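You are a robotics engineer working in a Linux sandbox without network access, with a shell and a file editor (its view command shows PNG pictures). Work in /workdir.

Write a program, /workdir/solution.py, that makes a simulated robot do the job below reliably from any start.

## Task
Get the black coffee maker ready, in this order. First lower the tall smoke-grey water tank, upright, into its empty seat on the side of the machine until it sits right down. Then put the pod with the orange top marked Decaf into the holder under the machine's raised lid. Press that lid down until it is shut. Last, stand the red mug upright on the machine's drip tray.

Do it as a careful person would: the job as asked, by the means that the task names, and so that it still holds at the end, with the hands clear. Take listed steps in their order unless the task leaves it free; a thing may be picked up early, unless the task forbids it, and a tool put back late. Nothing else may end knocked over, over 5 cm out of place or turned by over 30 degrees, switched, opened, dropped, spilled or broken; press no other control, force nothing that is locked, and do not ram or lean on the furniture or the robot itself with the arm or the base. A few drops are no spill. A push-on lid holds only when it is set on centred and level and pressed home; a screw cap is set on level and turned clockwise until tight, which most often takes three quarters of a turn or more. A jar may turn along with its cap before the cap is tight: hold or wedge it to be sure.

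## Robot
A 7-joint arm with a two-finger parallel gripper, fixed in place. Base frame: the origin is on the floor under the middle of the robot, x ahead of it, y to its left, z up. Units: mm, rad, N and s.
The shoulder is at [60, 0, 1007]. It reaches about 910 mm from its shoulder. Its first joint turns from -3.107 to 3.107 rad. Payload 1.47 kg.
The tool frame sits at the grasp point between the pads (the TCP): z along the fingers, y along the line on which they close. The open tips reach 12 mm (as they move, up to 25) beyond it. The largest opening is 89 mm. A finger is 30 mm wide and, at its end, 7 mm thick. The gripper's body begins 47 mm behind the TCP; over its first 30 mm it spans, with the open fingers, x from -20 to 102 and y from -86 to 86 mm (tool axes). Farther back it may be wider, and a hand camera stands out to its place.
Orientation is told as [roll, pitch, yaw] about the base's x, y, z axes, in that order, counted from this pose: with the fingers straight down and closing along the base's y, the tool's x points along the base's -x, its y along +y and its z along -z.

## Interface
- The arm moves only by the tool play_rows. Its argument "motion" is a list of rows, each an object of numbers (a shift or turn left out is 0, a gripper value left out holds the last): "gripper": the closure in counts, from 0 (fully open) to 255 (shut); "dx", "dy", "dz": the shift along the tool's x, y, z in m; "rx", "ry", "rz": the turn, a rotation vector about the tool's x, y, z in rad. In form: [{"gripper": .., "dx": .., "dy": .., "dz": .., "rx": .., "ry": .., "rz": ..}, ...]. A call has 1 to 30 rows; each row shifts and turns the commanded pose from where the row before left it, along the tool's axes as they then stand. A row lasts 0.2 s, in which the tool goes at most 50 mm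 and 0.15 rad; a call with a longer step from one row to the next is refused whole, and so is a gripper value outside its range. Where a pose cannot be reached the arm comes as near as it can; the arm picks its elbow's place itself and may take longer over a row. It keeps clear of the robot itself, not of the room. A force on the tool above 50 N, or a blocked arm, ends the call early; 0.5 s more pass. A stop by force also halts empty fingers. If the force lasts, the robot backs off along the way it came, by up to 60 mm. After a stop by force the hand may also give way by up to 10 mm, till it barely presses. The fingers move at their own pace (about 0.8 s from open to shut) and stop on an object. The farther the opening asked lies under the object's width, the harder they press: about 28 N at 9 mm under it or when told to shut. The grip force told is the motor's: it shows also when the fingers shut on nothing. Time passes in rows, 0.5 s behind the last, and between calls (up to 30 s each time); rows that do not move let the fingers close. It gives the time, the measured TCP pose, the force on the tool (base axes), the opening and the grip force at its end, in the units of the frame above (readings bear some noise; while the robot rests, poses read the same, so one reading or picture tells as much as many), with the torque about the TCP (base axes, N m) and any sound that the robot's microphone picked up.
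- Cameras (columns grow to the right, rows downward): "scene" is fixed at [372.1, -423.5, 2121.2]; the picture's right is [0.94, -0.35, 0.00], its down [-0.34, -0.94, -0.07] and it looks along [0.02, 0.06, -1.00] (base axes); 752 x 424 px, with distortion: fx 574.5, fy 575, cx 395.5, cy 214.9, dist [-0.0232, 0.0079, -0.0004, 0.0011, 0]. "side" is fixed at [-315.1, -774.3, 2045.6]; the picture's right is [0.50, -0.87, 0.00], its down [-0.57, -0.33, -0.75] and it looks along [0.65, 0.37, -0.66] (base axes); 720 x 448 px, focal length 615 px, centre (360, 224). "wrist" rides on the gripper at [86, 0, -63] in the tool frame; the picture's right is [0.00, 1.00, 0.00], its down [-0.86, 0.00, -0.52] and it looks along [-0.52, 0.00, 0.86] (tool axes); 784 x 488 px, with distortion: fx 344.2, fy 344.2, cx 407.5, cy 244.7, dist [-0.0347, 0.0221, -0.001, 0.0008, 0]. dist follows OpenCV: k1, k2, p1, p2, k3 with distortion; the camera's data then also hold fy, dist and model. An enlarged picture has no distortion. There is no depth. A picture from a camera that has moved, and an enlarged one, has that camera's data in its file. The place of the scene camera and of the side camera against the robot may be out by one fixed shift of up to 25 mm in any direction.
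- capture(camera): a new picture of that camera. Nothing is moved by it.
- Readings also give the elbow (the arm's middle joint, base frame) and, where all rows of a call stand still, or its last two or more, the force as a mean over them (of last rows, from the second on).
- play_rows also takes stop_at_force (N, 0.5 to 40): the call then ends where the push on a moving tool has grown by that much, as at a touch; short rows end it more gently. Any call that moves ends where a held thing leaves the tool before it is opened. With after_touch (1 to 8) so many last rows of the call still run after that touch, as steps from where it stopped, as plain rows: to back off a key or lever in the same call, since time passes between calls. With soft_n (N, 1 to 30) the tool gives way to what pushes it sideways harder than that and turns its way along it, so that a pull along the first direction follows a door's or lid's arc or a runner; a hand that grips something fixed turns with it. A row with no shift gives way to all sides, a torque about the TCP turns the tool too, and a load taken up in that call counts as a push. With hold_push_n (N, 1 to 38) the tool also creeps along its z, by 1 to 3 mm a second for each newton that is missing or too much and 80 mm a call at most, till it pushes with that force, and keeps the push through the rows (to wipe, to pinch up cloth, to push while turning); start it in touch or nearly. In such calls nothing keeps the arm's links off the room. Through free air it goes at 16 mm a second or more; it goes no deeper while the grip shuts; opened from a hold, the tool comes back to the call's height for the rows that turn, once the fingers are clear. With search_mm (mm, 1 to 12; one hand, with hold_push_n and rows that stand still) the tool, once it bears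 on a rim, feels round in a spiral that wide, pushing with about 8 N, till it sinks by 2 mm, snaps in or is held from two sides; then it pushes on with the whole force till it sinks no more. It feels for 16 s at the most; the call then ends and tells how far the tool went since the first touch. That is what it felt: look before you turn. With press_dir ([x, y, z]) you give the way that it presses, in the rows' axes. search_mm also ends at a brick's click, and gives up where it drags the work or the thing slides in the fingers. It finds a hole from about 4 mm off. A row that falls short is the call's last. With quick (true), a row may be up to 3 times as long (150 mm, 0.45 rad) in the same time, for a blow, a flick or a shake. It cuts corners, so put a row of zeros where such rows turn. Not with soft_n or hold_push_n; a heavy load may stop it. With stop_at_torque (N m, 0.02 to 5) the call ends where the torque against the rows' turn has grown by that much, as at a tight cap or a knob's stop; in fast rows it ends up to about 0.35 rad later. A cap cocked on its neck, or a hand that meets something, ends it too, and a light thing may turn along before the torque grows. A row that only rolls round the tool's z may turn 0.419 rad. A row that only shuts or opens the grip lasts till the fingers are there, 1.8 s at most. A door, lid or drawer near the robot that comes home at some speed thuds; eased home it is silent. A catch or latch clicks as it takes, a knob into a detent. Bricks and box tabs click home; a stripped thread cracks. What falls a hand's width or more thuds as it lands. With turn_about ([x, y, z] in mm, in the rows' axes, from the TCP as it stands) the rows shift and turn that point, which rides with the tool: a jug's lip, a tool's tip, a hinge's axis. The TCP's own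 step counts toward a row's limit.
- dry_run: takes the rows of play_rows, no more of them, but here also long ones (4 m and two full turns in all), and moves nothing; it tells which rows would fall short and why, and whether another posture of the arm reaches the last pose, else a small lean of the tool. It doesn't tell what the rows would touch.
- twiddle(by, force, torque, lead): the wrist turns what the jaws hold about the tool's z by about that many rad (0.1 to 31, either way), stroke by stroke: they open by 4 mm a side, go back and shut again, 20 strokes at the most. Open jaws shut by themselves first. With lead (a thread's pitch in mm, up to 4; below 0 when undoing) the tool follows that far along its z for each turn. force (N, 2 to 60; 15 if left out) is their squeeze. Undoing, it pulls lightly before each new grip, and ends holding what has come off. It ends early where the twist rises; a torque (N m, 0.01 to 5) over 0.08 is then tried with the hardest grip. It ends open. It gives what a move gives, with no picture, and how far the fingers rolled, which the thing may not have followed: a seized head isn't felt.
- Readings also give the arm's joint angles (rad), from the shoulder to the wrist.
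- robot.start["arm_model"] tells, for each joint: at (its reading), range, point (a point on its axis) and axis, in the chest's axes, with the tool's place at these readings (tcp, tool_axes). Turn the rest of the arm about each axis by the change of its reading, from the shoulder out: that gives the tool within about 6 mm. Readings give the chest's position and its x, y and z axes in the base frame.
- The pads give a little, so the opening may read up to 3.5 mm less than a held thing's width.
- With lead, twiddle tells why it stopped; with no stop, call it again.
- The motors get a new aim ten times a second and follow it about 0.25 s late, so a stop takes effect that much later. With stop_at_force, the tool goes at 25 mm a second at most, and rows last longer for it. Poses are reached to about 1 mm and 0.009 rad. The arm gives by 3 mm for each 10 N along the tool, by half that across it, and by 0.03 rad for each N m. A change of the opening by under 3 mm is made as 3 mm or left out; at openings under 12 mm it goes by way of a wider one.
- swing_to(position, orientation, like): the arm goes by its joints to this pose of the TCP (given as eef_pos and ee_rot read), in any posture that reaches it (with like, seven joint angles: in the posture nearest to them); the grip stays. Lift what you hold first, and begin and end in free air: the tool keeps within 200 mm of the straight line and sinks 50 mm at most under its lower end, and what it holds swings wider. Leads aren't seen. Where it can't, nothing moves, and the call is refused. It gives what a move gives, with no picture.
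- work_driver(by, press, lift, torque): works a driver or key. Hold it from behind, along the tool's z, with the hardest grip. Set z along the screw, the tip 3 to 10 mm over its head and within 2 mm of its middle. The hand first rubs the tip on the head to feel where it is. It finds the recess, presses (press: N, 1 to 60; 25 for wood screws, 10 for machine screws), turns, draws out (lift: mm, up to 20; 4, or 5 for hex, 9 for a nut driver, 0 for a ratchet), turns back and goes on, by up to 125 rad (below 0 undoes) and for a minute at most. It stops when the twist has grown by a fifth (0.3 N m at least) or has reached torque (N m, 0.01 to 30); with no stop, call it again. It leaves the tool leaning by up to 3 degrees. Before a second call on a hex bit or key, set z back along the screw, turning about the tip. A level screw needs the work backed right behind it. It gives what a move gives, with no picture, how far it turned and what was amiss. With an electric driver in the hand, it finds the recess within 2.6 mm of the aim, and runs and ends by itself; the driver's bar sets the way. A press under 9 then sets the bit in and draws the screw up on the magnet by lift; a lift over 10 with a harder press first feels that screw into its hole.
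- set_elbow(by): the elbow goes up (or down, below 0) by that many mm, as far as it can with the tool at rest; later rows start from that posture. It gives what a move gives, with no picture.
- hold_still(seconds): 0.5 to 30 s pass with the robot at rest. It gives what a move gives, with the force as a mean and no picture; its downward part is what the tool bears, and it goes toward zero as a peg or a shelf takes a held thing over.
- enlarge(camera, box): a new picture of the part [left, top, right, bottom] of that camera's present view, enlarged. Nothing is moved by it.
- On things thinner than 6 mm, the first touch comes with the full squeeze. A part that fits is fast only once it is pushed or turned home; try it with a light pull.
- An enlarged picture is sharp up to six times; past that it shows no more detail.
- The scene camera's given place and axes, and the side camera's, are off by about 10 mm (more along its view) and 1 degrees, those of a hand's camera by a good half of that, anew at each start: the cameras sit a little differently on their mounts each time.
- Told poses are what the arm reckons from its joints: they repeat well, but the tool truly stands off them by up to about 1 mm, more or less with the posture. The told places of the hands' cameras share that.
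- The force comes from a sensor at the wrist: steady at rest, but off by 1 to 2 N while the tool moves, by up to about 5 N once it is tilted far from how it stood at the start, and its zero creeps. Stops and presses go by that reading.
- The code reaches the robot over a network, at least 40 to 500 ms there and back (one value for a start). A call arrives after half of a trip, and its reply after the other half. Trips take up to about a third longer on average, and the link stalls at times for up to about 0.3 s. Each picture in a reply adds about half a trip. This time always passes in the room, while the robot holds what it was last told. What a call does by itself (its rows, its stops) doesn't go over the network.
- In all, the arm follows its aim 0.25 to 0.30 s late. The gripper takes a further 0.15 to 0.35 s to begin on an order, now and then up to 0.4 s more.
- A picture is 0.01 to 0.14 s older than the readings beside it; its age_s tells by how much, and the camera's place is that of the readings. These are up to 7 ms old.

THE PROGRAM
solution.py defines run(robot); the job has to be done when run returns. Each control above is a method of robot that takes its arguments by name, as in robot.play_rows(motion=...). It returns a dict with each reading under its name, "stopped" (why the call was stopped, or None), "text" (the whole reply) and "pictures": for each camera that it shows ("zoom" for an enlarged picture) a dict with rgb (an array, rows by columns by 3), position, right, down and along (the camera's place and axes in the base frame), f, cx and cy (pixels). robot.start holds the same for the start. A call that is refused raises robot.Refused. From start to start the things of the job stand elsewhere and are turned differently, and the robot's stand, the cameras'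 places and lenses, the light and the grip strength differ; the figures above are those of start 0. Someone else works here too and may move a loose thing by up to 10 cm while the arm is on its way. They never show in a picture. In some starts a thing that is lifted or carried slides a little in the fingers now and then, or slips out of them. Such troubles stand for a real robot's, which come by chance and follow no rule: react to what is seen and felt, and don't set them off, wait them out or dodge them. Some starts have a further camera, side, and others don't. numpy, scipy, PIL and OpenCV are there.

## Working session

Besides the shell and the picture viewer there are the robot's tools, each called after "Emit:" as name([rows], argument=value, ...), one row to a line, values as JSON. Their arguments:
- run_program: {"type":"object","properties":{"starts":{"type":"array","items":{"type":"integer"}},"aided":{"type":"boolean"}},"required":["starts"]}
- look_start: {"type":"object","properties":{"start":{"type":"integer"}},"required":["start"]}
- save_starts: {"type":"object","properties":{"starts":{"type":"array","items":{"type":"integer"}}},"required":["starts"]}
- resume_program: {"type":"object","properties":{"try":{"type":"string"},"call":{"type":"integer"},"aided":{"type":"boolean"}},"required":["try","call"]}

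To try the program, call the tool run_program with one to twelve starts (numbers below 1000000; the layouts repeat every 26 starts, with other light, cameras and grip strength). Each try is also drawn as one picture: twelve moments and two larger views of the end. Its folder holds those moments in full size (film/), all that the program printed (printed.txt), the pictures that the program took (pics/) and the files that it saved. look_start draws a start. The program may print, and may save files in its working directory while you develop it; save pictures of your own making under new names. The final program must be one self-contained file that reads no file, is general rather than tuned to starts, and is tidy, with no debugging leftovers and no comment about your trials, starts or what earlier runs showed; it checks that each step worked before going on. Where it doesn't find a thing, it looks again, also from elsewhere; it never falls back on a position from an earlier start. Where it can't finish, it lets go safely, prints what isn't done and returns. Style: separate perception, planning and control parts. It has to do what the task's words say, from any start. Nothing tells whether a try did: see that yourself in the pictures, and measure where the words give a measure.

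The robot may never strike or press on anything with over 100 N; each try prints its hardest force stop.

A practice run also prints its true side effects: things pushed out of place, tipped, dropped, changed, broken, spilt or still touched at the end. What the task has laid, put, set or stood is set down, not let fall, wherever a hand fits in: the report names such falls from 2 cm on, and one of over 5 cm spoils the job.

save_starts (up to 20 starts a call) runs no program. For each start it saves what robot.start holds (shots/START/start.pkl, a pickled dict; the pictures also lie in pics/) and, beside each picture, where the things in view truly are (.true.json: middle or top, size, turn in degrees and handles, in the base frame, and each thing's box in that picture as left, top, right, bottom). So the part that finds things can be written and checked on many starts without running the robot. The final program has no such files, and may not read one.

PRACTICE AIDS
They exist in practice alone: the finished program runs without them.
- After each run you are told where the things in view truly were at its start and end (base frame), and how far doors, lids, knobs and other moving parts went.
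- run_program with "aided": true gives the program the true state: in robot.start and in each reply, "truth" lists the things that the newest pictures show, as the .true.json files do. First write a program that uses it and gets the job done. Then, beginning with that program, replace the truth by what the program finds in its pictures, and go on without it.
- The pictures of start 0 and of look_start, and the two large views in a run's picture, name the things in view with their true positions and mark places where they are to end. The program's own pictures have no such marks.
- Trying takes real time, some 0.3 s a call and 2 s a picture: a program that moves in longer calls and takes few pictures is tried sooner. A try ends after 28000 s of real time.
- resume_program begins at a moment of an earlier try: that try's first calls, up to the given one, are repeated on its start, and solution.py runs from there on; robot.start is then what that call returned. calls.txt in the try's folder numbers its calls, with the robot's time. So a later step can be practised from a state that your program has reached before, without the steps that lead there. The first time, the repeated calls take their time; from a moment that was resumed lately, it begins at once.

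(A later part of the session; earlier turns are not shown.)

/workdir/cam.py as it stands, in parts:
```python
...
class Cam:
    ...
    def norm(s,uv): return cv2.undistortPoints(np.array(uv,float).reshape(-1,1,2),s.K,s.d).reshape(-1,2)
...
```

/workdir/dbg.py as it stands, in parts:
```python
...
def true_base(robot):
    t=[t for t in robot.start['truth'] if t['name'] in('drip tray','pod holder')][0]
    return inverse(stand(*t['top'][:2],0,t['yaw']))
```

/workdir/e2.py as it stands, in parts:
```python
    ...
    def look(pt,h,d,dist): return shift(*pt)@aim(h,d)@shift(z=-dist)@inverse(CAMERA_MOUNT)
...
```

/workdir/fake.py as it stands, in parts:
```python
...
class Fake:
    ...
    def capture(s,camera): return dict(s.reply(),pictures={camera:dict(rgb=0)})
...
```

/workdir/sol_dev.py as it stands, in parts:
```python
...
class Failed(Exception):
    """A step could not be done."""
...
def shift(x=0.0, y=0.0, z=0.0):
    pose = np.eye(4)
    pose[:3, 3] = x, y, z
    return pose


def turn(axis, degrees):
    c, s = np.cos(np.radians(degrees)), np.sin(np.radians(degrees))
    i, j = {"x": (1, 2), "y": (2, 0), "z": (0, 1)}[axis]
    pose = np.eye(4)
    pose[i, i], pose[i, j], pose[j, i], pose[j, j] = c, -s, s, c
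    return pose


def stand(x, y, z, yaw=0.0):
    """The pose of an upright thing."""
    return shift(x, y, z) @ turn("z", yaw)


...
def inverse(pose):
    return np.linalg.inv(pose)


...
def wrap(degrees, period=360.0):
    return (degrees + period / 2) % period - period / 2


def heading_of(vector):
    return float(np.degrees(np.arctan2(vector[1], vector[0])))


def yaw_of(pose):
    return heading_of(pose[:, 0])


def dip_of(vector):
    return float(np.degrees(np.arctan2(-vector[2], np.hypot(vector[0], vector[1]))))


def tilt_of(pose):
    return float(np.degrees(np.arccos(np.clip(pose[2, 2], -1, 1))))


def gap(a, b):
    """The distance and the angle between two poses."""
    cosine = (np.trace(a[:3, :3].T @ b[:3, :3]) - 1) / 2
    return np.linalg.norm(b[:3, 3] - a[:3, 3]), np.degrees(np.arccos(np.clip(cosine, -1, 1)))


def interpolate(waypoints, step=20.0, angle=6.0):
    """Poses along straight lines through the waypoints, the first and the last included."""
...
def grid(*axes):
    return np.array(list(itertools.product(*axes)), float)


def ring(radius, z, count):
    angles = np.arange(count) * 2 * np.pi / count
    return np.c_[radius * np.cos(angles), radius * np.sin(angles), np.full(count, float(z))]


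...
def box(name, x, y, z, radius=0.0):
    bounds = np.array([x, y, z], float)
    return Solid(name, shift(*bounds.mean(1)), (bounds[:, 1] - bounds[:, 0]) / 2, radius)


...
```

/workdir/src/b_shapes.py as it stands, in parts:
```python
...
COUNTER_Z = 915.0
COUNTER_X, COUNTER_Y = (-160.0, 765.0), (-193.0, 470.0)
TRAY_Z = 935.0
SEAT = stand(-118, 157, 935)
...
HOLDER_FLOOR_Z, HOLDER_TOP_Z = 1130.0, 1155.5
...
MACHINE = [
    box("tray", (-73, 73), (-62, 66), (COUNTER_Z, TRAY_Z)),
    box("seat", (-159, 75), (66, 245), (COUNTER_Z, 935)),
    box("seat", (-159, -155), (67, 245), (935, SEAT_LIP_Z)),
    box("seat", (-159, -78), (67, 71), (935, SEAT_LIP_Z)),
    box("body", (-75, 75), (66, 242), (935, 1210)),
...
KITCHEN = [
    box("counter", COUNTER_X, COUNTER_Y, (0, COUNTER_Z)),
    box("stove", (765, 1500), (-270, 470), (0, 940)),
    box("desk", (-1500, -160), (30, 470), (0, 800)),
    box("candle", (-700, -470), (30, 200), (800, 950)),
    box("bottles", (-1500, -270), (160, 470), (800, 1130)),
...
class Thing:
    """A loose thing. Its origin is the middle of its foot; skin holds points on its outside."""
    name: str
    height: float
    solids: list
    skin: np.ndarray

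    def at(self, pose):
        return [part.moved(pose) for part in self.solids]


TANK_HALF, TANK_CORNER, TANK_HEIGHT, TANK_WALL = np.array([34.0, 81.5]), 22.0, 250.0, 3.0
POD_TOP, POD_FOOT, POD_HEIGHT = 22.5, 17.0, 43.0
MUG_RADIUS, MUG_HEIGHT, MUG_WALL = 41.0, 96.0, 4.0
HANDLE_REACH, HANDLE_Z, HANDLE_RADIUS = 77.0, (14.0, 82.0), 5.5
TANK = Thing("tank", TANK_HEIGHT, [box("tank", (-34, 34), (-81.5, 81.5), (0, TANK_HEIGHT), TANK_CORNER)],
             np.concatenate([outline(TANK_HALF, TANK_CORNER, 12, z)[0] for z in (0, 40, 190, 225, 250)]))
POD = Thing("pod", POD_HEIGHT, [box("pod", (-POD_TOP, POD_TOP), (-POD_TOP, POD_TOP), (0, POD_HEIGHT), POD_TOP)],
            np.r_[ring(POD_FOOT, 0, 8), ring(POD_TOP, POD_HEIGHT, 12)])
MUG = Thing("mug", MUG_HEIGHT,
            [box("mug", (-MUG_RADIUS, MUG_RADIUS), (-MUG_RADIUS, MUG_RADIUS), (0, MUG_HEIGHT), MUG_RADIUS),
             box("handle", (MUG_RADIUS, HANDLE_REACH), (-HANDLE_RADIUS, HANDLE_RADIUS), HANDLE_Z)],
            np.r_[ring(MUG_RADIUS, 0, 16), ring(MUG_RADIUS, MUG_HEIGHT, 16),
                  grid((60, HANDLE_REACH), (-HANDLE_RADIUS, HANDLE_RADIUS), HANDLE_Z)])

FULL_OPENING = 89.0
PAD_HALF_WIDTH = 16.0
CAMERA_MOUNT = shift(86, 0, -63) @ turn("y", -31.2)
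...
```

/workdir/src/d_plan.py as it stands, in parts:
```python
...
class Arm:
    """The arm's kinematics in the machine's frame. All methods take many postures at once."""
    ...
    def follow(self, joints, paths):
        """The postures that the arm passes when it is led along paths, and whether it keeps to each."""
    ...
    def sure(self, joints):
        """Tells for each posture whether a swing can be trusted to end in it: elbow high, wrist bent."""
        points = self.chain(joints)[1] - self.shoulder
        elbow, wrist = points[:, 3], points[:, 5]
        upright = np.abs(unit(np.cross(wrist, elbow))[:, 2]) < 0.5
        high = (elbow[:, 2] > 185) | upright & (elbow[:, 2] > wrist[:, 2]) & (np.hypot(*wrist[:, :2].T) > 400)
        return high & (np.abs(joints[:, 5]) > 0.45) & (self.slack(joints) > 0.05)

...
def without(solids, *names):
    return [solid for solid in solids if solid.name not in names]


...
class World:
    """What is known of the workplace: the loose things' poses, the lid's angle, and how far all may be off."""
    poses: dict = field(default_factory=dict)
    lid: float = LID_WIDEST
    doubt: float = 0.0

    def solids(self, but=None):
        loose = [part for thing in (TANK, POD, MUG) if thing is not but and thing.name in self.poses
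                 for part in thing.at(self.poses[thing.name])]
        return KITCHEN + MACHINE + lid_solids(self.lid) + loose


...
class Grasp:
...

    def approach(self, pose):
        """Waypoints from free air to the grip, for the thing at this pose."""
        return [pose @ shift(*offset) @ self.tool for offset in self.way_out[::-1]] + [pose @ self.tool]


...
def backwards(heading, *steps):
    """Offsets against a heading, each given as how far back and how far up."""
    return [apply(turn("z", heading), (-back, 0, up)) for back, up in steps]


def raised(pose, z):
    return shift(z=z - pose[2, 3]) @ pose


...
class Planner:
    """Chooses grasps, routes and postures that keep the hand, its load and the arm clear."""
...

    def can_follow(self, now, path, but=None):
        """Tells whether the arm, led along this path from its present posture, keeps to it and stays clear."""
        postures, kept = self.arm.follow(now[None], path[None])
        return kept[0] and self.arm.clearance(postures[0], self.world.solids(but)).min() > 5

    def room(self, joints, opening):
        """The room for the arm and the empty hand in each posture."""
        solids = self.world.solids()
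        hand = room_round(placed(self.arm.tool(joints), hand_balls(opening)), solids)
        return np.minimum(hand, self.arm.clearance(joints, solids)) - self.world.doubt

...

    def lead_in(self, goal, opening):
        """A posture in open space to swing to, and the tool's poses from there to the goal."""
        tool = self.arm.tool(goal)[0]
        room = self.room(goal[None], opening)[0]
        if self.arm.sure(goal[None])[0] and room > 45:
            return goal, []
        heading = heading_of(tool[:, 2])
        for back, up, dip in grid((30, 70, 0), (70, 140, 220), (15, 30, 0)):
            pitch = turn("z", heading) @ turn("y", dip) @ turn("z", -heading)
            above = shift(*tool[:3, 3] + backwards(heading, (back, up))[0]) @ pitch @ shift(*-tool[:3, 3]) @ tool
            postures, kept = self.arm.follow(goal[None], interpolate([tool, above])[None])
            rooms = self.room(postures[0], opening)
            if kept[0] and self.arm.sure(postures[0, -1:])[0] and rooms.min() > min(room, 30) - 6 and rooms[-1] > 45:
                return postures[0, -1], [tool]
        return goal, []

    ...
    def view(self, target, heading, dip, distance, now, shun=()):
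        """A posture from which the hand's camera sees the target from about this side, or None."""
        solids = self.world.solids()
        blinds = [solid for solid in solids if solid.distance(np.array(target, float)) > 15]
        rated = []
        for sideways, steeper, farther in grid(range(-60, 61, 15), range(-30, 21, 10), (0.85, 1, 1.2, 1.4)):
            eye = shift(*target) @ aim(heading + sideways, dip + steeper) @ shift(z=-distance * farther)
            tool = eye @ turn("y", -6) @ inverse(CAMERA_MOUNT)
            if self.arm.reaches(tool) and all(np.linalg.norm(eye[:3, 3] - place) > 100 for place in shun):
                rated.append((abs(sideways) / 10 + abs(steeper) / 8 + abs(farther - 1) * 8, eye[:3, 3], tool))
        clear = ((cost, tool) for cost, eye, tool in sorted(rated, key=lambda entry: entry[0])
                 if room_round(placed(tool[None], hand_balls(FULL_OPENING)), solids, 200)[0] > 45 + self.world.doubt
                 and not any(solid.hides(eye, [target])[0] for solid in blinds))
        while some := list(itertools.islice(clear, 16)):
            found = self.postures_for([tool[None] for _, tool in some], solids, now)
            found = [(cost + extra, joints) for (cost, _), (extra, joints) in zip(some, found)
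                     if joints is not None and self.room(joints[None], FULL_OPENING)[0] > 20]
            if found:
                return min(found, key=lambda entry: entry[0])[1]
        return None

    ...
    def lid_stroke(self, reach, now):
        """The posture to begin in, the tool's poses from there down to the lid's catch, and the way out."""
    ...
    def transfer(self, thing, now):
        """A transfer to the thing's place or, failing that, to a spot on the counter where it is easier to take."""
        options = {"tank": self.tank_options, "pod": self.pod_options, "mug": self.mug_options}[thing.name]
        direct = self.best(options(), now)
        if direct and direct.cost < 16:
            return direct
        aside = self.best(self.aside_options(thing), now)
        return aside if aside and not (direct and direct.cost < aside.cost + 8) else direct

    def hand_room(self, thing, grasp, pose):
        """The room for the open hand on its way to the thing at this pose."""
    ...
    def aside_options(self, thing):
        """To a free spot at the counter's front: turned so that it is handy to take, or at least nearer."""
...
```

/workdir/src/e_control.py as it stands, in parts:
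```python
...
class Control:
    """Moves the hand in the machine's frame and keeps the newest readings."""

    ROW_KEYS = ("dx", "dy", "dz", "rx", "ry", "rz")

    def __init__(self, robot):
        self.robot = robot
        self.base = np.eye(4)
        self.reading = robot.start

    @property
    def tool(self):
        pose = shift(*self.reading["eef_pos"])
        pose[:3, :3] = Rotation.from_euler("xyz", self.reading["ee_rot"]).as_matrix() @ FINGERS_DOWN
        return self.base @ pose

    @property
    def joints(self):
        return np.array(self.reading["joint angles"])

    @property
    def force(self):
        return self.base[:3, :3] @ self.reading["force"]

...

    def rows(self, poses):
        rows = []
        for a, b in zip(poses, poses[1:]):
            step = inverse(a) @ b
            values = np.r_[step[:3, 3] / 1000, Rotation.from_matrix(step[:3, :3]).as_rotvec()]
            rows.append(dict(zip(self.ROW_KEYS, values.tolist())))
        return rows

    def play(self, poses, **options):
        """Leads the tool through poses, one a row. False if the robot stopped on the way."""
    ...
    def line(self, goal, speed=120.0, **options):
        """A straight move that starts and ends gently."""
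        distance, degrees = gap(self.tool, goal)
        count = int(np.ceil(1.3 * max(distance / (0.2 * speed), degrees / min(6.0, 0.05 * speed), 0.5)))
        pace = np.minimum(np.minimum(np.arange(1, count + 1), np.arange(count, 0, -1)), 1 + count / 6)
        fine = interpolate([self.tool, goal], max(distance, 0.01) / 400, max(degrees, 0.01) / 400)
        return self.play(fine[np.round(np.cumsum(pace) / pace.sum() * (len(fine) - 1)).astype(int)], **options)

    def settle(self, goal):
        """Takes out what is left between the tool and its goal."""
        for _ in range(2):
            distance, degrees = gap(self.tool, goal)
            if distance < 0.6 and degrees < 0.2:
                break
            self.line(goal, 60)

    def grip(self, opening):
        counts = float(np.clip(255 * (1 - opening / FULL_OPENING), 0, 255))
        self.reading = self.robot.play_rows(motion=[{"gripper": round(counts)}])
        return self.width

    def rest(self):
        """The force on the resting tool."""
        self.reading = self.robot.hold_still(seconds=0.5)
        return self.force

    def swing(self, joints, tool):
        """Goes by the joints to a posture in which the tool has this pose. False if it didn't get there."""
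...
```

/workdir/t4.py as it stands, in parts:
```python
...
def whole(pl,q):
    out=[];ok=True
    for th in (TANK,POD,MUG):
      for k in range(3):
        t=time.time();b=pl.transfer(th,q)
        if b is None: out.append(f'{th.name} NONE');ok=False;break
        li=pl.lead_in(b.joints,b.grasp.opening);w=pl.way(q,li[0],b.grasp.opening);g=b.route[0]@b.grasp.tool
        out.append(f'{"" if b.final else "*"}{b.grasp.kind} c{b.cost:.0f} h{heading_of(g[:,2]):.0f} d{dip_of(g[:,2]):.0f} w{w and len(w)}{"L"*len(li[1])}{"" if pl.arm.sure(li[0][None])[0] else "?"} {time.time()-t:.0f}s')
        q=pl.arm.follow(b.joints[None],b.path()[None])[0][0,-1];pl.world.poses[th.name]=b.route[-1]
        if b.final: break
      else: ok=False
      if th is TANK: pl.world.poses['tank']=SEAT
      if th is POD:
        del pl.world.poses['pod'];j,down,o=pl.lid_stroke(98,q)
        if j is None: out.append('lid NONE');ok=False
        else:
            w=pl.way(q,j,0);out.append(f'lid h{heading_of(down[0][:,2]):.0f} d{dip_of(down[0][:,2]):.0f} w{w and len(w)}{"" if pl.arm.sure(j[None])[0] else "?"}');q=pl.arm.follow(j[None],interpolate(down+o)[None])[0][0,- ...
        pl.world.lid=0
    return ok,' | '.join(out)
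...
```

```bash
cd /workdir; df -h . | tail -1; ls runs/015_start16/pics | head -8; python3 - <<'E'
s=open('src/d_plan.py').read()
def rep(a,b,cnt=1):
    global s
    assert a in s,a
    s=s.replace(a,b)
a=s.index('    def lead_in(');b=s.index('    # Views')
s=s[:a]+'''    def open_space(self, joints, opening, to_swing_to):
        """The nearest posture with room for a swing from which a straight move leads to this one."""
        def good(posture, room):
            return room > 50 and (not to_swing_to or self.arm.sure(posture[None])[0])

        room = self.room(joints[None], opening)[0]
        if good(joints, room):
            return joints
        tool = self.arm.tool(joints)[0]
        heading = heading_of(tool[:, 2])
        moves = grid((0, 60, 130, 200), (20, 80, 150, 220), (0, 15, 30))
        best = (room if not to_swing_to else -np.inf, joints)
        for back, up, dip in sorted(moves, key=lambda move: np.linalg.norm(move * (1, 1, 4))):
            pitch = turn("z", heading) @ turn("y", dip) @ turn("z", -heading)
            away = shift(*tool[:3, 3] + backwards(heading, (back, up))[0]) @ pitch @ shift(*-tool[:3, 3]) @ tool
            postures, kept = self.arm.follow(joints[None], interpolate([tool, away])[None])
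            rooms = self.room(postures[0], opening)
            if kept[0] and rooms.min() > min(room, 30) - 4:
                if good(postures[0, -1], rooms[-1]):
                    return postures[0, -1]
                best = max(best, (rooms[-1], postures[0, -1]), key=lambda entry: entry[0])
        return best[1]

'''+s[b:]
rep('''    doubt: float = 0.0
''','''    doubt: float = 0.0
    unseen: float = 0.0
''')
rep('''    """What is known of the workplace: the loose things' poses, the lid's angle, and how far all may be off."""''',
'''    """What is known of the workplace: the loose things' poses and the lid's angle. All may be off by the
    doubt, and anywhere on the counter there may be something not yet seen, up to that height."""''')
rep('''        return KITCHEN + MACHINE''','''        if self.unseen:
            loose.append(box("unseen", COUNTER_X, (COUNTER_Y[0], 60), (COUNTER_Z, COUNTER_Z + self.unseen)))
        return KITCHEN + MACHINE''')
rep("        blinds = [solid for solid in solids if solid.distance(np.array(target, float)) > 15]","        blinds = [solid for solid in without(solids, \"unseen\") if solid.distance(np.array(target, float)) > 15]")
open('src/d_plan.py','w').write(s)
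s=open('t4.py').read()
rep("li=pl.lead_in(b.joints,b.grasp.opening);w=pl.way(q,li[0],b.grasp.opening);","li=pl.open_space(b.joints,b.grasp.opening,True);w=pl.way(pl.open_space(q,b.grasp.opening,False),li,b.grasp.opening);")
rep('{"L"*len(li[1])}{"" if pl.arm.sure(li[0][None])[0] else "?"}','{"" if pl.arm.sure(li[None])[0] else "?"}')
rep("w=pl.way(q,j,0)","j0=pl.open_space(j,0,True);w=pl.way(pl.open_space(q,0,False),j0,0)")
rep("sure(j[None])","sure(j0[None])")
open('t4.py','w').write(s)
s=open('src/e_control.py').read()
rep('''    def rows(self, poses):''','''    @property
    def clicked(self):
        return "click" in str(self.reading.get("heard", ""))

    def rows(self, poses):''')
open('src/e_control.py','w').write(s)
E
cat > src/f_job.py <<'E'
# ======================================================================================================
# The job
# ======================================================================================================

class Mishap(Exception):
    """Something went otherwise than planned; the step is to be taken up again after a new look."""


class Job:
    """Takes the steps in their order, and checks each before it goes on."""

    TRIES = 7

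    def __init__(self, robot):
        self.robot = robot
        self.hand = Control(robot)
        self.world = World()
        self.sight = Sight(robot, self.hand, self.world)
        self.planner = None
        self.load = None

    def run(self):
        steps = [("the tank is not in its seat", lambda: self.bring(TANK)),
                 ("the pod is not in the holder", lambda: self.bring(POD)),
                 ("the lid is not shut", self.shut_lid),
                 ("the mug is not on the drip tray", lambda: self.bring(MUG))]
        try:
            self.survey()
            while steps:
                steps[0][1]()
                steps.pop(0)
            print("The coffee maker is ready.")
        except (Failed, Mishap, self.robot.Refused) as reason:
            print(f"Stopped: {reason}. Not done: " + "; ".join(text for text, _ in steps) + ".")
        self.stand_clear()

    # Getting about and looking

    def rebase(self, base):
        self.hand.base = base
        self.planner = Planner(Arm(self.robot.start, base), self.world)

    def draw_back(self):
        """A straight move of the empty hand out into open space."""
        joints = self.hand.joints
        away = self.planner.open_space(joints, self.hand.width, False)
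        if away is not joints:
            self.hand.line(self.hand.tool @ inverse(self.planner.arm.tool(joints)[0]) @ self.planner.arm.tool(away)[0])

    def go(self, joints, opening):
        """Brings the empty hand, opened this far, into a posture."""
        hand, planner = self.hand, self.planner
        tool = planner.arm.tool(joints)[0]
        for _ in range(5):
            if planner.leads_to(hand.joints, joints, max(opening, hand.width)):
                hand.grip(opening)
                return hand.line(tool)
            self.draw_back()
            hand.grip(opening)
            near = planner.open_space(joints, opening, True)
            way = planner.way(hand.joints, near, opening)
            if way is None:
                continue
            hops = [hop for a, b in zip([hand.joints] + way, way) for hop in planner.hops(a, b)]
            if all(hand.swing(hop, planner.arm.tool(hop)[0]) for hop in hops):
                return near is joints or hand.line(tool)
        raise Mishap("the arm found no way to where it was to go")

    def look_at(self, target, heading, dip, distance, shun=()):
        """A picture of the target from about this side, or None if the hand can't get there."""
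        joints = self.planner.view(target, heading, dip, distance, self.hand.joints, shun)
        if joints is None:
            return None
        self.go(joints, FULL_OPENING)
        return self.sight.wrist()

    def survey(self):
        """Finds the machine, first from the ceiling and then closely from several sides, and the loose things."""
        self.rebase(self.sight.machine_roughly())
        self.sight.update_from_above((TANK, POD, MUG))
        self.world.doubt, self.world.unseen = 55, TANK_HEIGHT
        eyes = []
        for heading, dip, distance in [(90, 45, 470), (120, 40, 370), (55, 50, 370), (90, 25, 380), (80, 60, 400)]:
            view = self.look_at((0, -20, 1120), heading, dip, distance, eyes)
            if view is None:
                continue
            eyes.append(view.eye)
            base = self.sight.machine_closely(view)
            if base is not None:
                self.rebase(base)
                self.world.doubt = 5
                self.world.unseen = 0 if len(self.world.poses) == 3 else TANK_HEIGHT
            if len(eyes) >= 4 and base is not None:
                break
        self.world.doubt = self.world.unseen = 0

    def search(self, thing):
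        """Looks for a thing whose place isn't known: from the ceiling, then along the counter with the hand."""
        self.sight.update_from_above((thing,))
        self.world.unseen = thing.height
        for x, heading, dip in [(0, 90, 45), (250, 70, 45), (-110, 75, 45), (420, 45, 40), (120, 110, 30)]:
            if thing.name in self.world.poses:
                break
            view = self.look_at((x, -80, COUNTER_Z + thing.height / 2), heading, dip, 300 + thing.height / 2)
            if view is not None and (pose := self.sight.find(thing, view)) is not None:
                self.world.poses[thing.name] = pose
            else:
                self.sight.update_from_above((thing,))
        self.world.unseen = 0
        if thing.name not in self.world.poses:
            raise Failed(f"the {thing.name} is nowhere to be seen")

    # Moving things

    def bring(self, thing):
        """Brings a thing to its place, by way of a handier spot if need be."""
        for _ in range(self.TRIES):
            try:
                self.sight.update_from_above([other for other in (TANK, POD, MUG) if other.name in self.world.loose])
                if thing.name not in self.world.poses:
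                    self.search(thing)
                if thing.is_home(self.world.poses[thing.name]):
                    break
                plan = self.planner.transfer(thing, self.hand.joints)
                if plan is None:
                    raise Failed(f"the {thing.name} can't be taken where it is")
                self.take(plan)
                self.carry(plan)
                self.set_down(plan)
                if plan.final and thing.is_home(self.world.poses[thing.name]):
                    break
            except Mishap as mishap:
                print(f"{mishap}; taking the {thing.name} up again.")
                self.let_go()
        else:
            raise Failed(f"the {thing.name} didn't get to its place in {self.TRIES} tries")
        self.world.loose.remove(thing.name)

    def take(self, plan):
        """Closes in on the thing, with a new look at each stop, and grips it."""
        hand, thing, grasp = self.hand, plan.thing, plan.grasp
        self.go(plan.joints, grasp.opening)
        stops = len(grasp.way_out)
        for stop in range(1, stops + 1):
            self.check_place(plan, 25 if stop == 1 else 10)
            goal = grasp.approach(plan.route[0])[stop]
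            if not (hand.line(goal, 40, stop_at_force=6) if stop == stops else hand.line(goal, 90)):
                hand.line(grasp.approach(plan.route[0])[stop - 1], 60)
                raise Mishap("The hand touched something")
            if stop >= stops - 1:
                hand.settle(goal)
        self.check_place(plan, 10)
        self.empty_force = hand.rest()
        hand.grip(0)
        self.load = plan
        if not grasp.fits(hand.width):
            raise Mishap(f"The fingers shut to {hand.width:.0f} mm")

    def check_place(self, plan, leeway):
        """Looks at the thing again, and fits the plan to where it is if that is near enough."""
        thing, view = plan.thing, self.sight.wrist()
        pose = self.sight.measure(thing, plan.route[0], view)
        if pose is None:
            pose = self.sight.find(thing, view)
        if pose is None:
            del self.world.poses[thing.name]
            raise Mishap(f"The {thing.name} is not where it was")
        self.world.poses[thing.name] = pose
        distance, degrees = gap(plan.route[0], pose)
        if distance > leeway or degrees > leeway / 1.5:
            raise Mishap(f"The {thing.name} is {distance:.0f} mm and {degrees:.0f} degrees off")
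        plan.route[:2] = pose, raised(pose, plan.route[1][2, 3])

    def check_hold(self, plan):
        """Makes sure that the thing is still held, and measures how it sits in the fingers."""
        if not plan.grasp.fits(self.hand.width):
            raise Mishap(f"The {plan.thing.name} slipped out")
        pose = self.sight.in_hand(plan.thing, self.hand.tool @ inverse(plan.grasp.tool))
        if pose is not None:
            plan.grasp = replace(plan.grasp, tool=inverse(pose) @ self.hand.tool)

    def carry(self, plan):
        hand = self.hand
        plan.grasp = replace(plan.grasp, tool=inverse(plan.route[0]) @ hand.tool)
        for before, pose in zip(plan.route, plan.route[1:-1]):
            if sum(gap(before, pose)) < 1:
                continue
            if not hand.line(pose @ plan.grasp.tool, 90):
                raise Mishap(f"The move was cut short ({hand.stopped})")
            self.check_hold(plan)
        hand.settle(plan.route[-2] @ plan.grasp.tool)

    def set_down(self, plan):
        """Lowers the thing until it is borne at the right height, lets go, draws back and looks."""
        hand, thing, grasp, goal = self.hand, plan.thing, plan.grasp, plan.route[-1]
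        for x, y in [(0, 0), (0, 0), (3, 4), (-3, 4), (3, -4), (-3, -4)]:
            aside = shift(x, y)
            hand.line(aside @ plan.route[-2] @ grasp.tool, 40)
            tool = aside @ goal @ grasp.tool
            hand.line(shift(z=-8) @ tool, 20, stop_at_force=3 + 2 * bool(x))
            if not grasp.fits(hand.width):
                raise Mishap(f"The {thing.name} slipped out")
            if hand.tool[2, 3] - tool[2, 3] < 7:
                break
        else:
            raise Mishap(f"The {thing.name} doesn't go down")
        pose = hand.tool @ inverse(grasp.tool)
        hand.grip(grasp.opening)
        self.load = None
        for tool in grasp.approach(pose)[-2::-1]:
            hand.line(tool, 70)
        pose = self.sight.measure(thing, pose, self.sight.wrist(), anywhere=True)
        if pose is None:
            del self.world.poses[thing.name]
            raise Mishap(f"The {thing.name} is not where it was let go")
        self.world.poses[thing.name] = pose

    def let_go(self):
        """Sets down what is still held, wherever that is, and draws the hand back."""
        hand, plan = self.hand, self.load
        if plan is None:
            return
        pose = hand.tool @ inverse(plan.grasp.tool)
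        if plan.grasp.fits(hand.width):
            hand.line(raised(pose, COUNTER_Z - 5) @ plan.grasp.tool, 25, stop_at_force=4)
            pose = hand.tool @ inverse(plan.grasp.tool)
        hand.grip(plan.grasp.opening)
        self.load = None
        for tool in plan.grasp.approach(pose)[-2::-1]:
            hand.line(tool, 60, stop_at_force=12)
        self.world.poses.pop(plan.thing.name, None)

    # The lid

    def shut_lid(self):
        """Leads the lid down with the shut fingers and presses it until its catch takes."""
        hand = self.hand
        for reach in (98, 118, 98):
            joints, down, out = self.planner.lid_stroke(reach, hand.joints)
            if joints is None:
                continue
            self.go(joints, 0)
            hand.line(down[1], 80)
            hand.play(interpolate(down[1:], 6), stop_at_force=20)
            idle, clicked = hand.force[2], hand.clicked
            while not clicked and hand.force[2] < 42 and hand.tool[2, 3] > down[-1][2, 3] - 14:
                hand.line(shift(z=-3) @ hand.tool, 15)
                clicked = hand.clicked
            self.sight.note('press', f'{hand.force[2]-idle:.1f} {clicked} {hand.tool[2,3]-down[-1][2,3]:.1f}')
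            for tool in out:
                hand.line(tool, 70)
            self.world.lid = self.sight.lid_angle(self.sight.wrist())
            if clicked and self.world.lid < 5:
                self.world.lid = 0.0
                return
        raise Failed("the lid's catch didn't take")

    def stand_clear(self):
        try:
            if self.planner is not None:
                self.let_go()
                self.draw_back()
        except self.robot.Refused:
            print("The hand could not be drawn back.")


def run(robot):
    Job(robot).run()
E
python3 - <<'E'
def rep(a,b,cnt=1):
    global s
    assert a in s,a
    s=s.replace(a,b)
s=open('src/d_plan.py').read()
a=s.index('    def can_follow');b=s.index('    def room(self')
s=s[:a]+'''    def leads_to(self, now, goal, opening):
        """Tells whether a straight move of the empty hand is clear and ends in about this posture."""
        postures, kept = self.arm.follow(now[None], interpolate(list(self.arm.tool([now, goal])))[None])
        if not kept[0] or np.abs(postures[0, -1] - goal).max() > 0.25:
            return False
        rooms = self.room(postures[0], opening)
        return rooms.min() > min(30, rooms[0] - 3, rooms[-1] - 3)

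'''+s[b:]
rep('''    def approach(self, pose):''','''    def fits(self, width):
        """Tells whether the fingers, shut this far, hold what they should."""
        return max(self.width - 6, 1.2) < width < self.width + 5

    def approach(self, pose):''')
rep('''    unseen: float = 0.0
''','''    unseen: float = 0.0
    loose: list = field(default_factory=lambda: [TANK.name, POD.name, MUG.name])
''')
rep('''        direct = self.best(options(), now)
        if direct and direct.cost < 16:
            return direct
        aside = self.best(self.aside_options(thing), now)
''','''        direct = self.best(options(), now)
        if direct and direct.cost < 16:
            return direct
        aside = self.best(self.aside_options(thing), now)
        if not (direct or aside) and thing is not MUG and MUG.name in self.world.poses:
            return self.best(self.aside_options(MUG), now)
''')
open('src/d_plan.py','w').write(s)
s=open('src/b_shapes.py').read()
rep('''    skin: np.ndarray

''','''    skin: np.ndarray
    home: np.ndarray
    leeway: tuple

    def is_home(self, pose):
        return bool((np.abs(pose[:3, 3] - self.home[:3, 3]) < self.leeway).all() and tilt_of(pose) < 15)

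''')
rep('''    """A loose thing. Its origin is the middle of its foot; skin holds points on its outside."""''','''    """A loose thing. Its origin is the middle of its foot; skin holds points on its outside, and home is
    where it is to end, give or take the leeway."""''')
rep("for z in (0, 40, 190, 225, 250)]))","for z in (0, 40, 190, 225, 250)]),\n             SEAT, (9, 12, 6))")
rep("ring(POD_TOP, POD_HEIGHT, 12)])","ring(POD_TOP, POD_HEIGHT, 12)],\n            stand(0, 0, HOLDER_FLOOR_Z), (11, 11, 8))")
rep("(-HANDLE_RADIUS, HANDLE_RADIUS), HANDLE_Z)])\n\nFULL","(-HANDLE_RADIUS, HANDLE_RADIUS), HANDLE_Z)],\n            stand(0, 0, TRAY_Z), (17, 17, 8))\n\nFULL")
open('src/b_shapes.py','w').write(s)
E
cat > stub.py <<'E'
class _V:
    def __init__(s,eye): s.eye=eye
META=[]
class Sight:
    def __init__(s,robot,hand,world): s.robot,s.hand,s.world=robot,hand,world;s.true=true_base(robot);s.last={};s.T={};s.see(robot.start)
    def see(s,r):
        for t in r['truth']:
            n={'water tank':'tank','coffee pod':'pod','mug':'mug'}.get(t['name'])
            if n:
                P=s.true@stand(*t['centre'],t['yaw'])@shift(-18*(n=='mug'),0,-dict(tank=125,pod=21.5,mug=48)[n])
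                if n=='pod' and P[1,3]>100 and P[0,3]>150: continue
                s.T[n]=P;s.T[n+'_tilt']=t['tilt']
            if t['name']=='pod lid': s.T['lid']=t['now']
    def shot(s,cam,tag):
        r=s.robot.capture(camera=cam);s.see(r);p=dict(r['pictures'][cam]);p.pop('rgb')
        META.append(dict(p,cam=cam,tag=tag,tool=inverse(s.hand.base)@s.hand.tool,true=s.true,w=s.hand.width,T=dict(s.T),t=r['t'],q=s.hand.joints));_pk.dump(META,open('meta.pkl','wb'))
    def note(s,a,b): print(a,b)
    def wrist(s): s.shot('wrist',_sys._getframe(1).f_code.co_name);return _V((s.hand.tool@CAMERA_MOUNT)[:3,3])
    def machine_roughly(s): s.world.lid=62.;return shift(15,-20,0)@s.true
    def machine_closely(s,v): return s.true
    def update_from_above(s,things):
        s.shot('scene','above')
        for t in things:
            if t.name in s.T: s.world.poses[t.name]=s.alike(t,s.world.poses.get(t.name,s.T[t.name]))
    def alike(s,thing,guess):
        P=s.T[thing.name];d=yaw_of(guess)-yaw_of(P)
        if s.T[thing.name+'_tilt']>2: print('  tilt',thing.name,s.T[thing.name+'_tilt'])
        return P@turn('z',d if thing is POD else 180*(abs(wrap(d))>90) if thing is TANK else 0)
    def find(s,thing,v): return s.T[thing.name]
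    def measure(s,thing,guess,v,anywhere=False):
        P=s.alike(thing,guess)
        if sum(gap(P,guess))>4: print(f"  t{s.hand.reading['t']} {thing.name} off by",P[:3,3]-guess[:3,3],round(gap(P,guess)[1]),'tool',s.hand.tool[:3,3])
        return P
    def in_hand(s,thing,guess):
        s.shot('wrist','in_hand');P=s.alike(thing,guess)
        if sum(gap(P,guess))>3.5: print(f"  t{s.hand.reading['t']} in hand {thing.name} off by",P[:3,3]-guess[:3,3],round(gap(P,guess)[1]),'w',s.hand.width,'at',P[:3,3])
        return shift(*(P-guess)[:3,3])@guess
    def lid_angle(s,v): return s.T['lid']
import sys as _sys
_tr=Planner.transfer
def _transfer(s,thing,now):
    b=_tr(s,thing,now)
    if b: g=b.route[0]@b.grasp.tool;print(f'{thing.name}:{"" if b.final else "*"}{b.grasp.kind} c{b.cost:.0f} h{heading_of(g[:,2]):.0f} d{dip_of(g[:,2]):.0f}',b.route[0][:3,3])
    return b
Planner.transfer=_transfer
_sw=Control.swing
def _swing(s,j,t):
    ok=_sw(s,j,t)
    if not ok: print('  swing off',j.round(2).tolist(),s.joints.round(2).tolist(),s.stopped)
    return ok
Control.swing=_swing
_pl=Control.play
def _play(s,poses,**o):
    ok=_pl(s,poses,**o)
    if (not ok and 'as much as was asked' not in s.stopped) or s.reading.get('heard','click')!='click': print('  t',s.reading['t'],'STOP',s.stopped,s.reading.get('heard'),s.tool[:3,3],s.width,s.force)
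    return ok
Control.play=_play
E
python3 build.py dbg.py stub.py; time python3 fake.py "[0,4,17]"
```

```text
/dev/vda        252G  2.0G   80G   3% /
000_scene.json
000_scene.png
000_side.json
000_side.png
000_wrist.json
000_wrist.png
009_wrist.json
009_wrist.png
Stopped: the arm found no way to where it was to go. Not done: the tank is not in its seat; the pod is not in the holder; the lid is not shut; the mug is not on the drip tray.
0 (11.8, 'arm t4') 8
Stopped: the arm found no way to where it was to go. Not done: the tank is not in its seat; the pod is not in the holder; the lid is not shut; the mug is not on the drip tray.
4 (73.0, 'arm t2') 8
Stopped: the arm found no way to where it was to go. Not done: the tank is not in its seat; the pod is not in the holder; the lid is not shut; the mug is not on the drip tray.
17 (70.8, 'arm t2') 7
real	0m15.900s
user	0m16.027s
sys	0m0.036s
```

```bash
cd /workdir && ls && wc -l src/* *.py
```

```text
ba.py
ba8.pkl
build.py
cam.py
dbg.py
e1.py
e2.py
e_goto.py
fake.py
kin.py
lib0.py
mont.py
ortho.py
pics
runs
sfm.pkl
sfm.py
shots
sol_dev.py
solution.py
src
start0
stub.py
summ.py
t1.py
t2.py
t3.py
t4.py
t5.py
t6.py
tr.py
v
   166 src/a_head.py
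   143 src/b_shapes.py
   603 src/d_plan.py
    98 src/e_control.py
   268 src/f_job.py
    67 ba.py
     9 build.py
    25 cam.py
    28 dbg.py
    44 e1.py
    26 e2.py
    10 e_goto.py
    70 fake.py
    13 kin.py
    71 lib0.py
    14 mont.py
    18 ortho.py
    54 sfm.py
   976 sol_dev.py
  1367 solution.py
    57 stub.py
    13 summ.py
     9 t1.py
    17 t2.py
    16 t3.py
    33 t4.py
     8 t5.py
    14 t6.py
    18 tr.py
  4255 total
```

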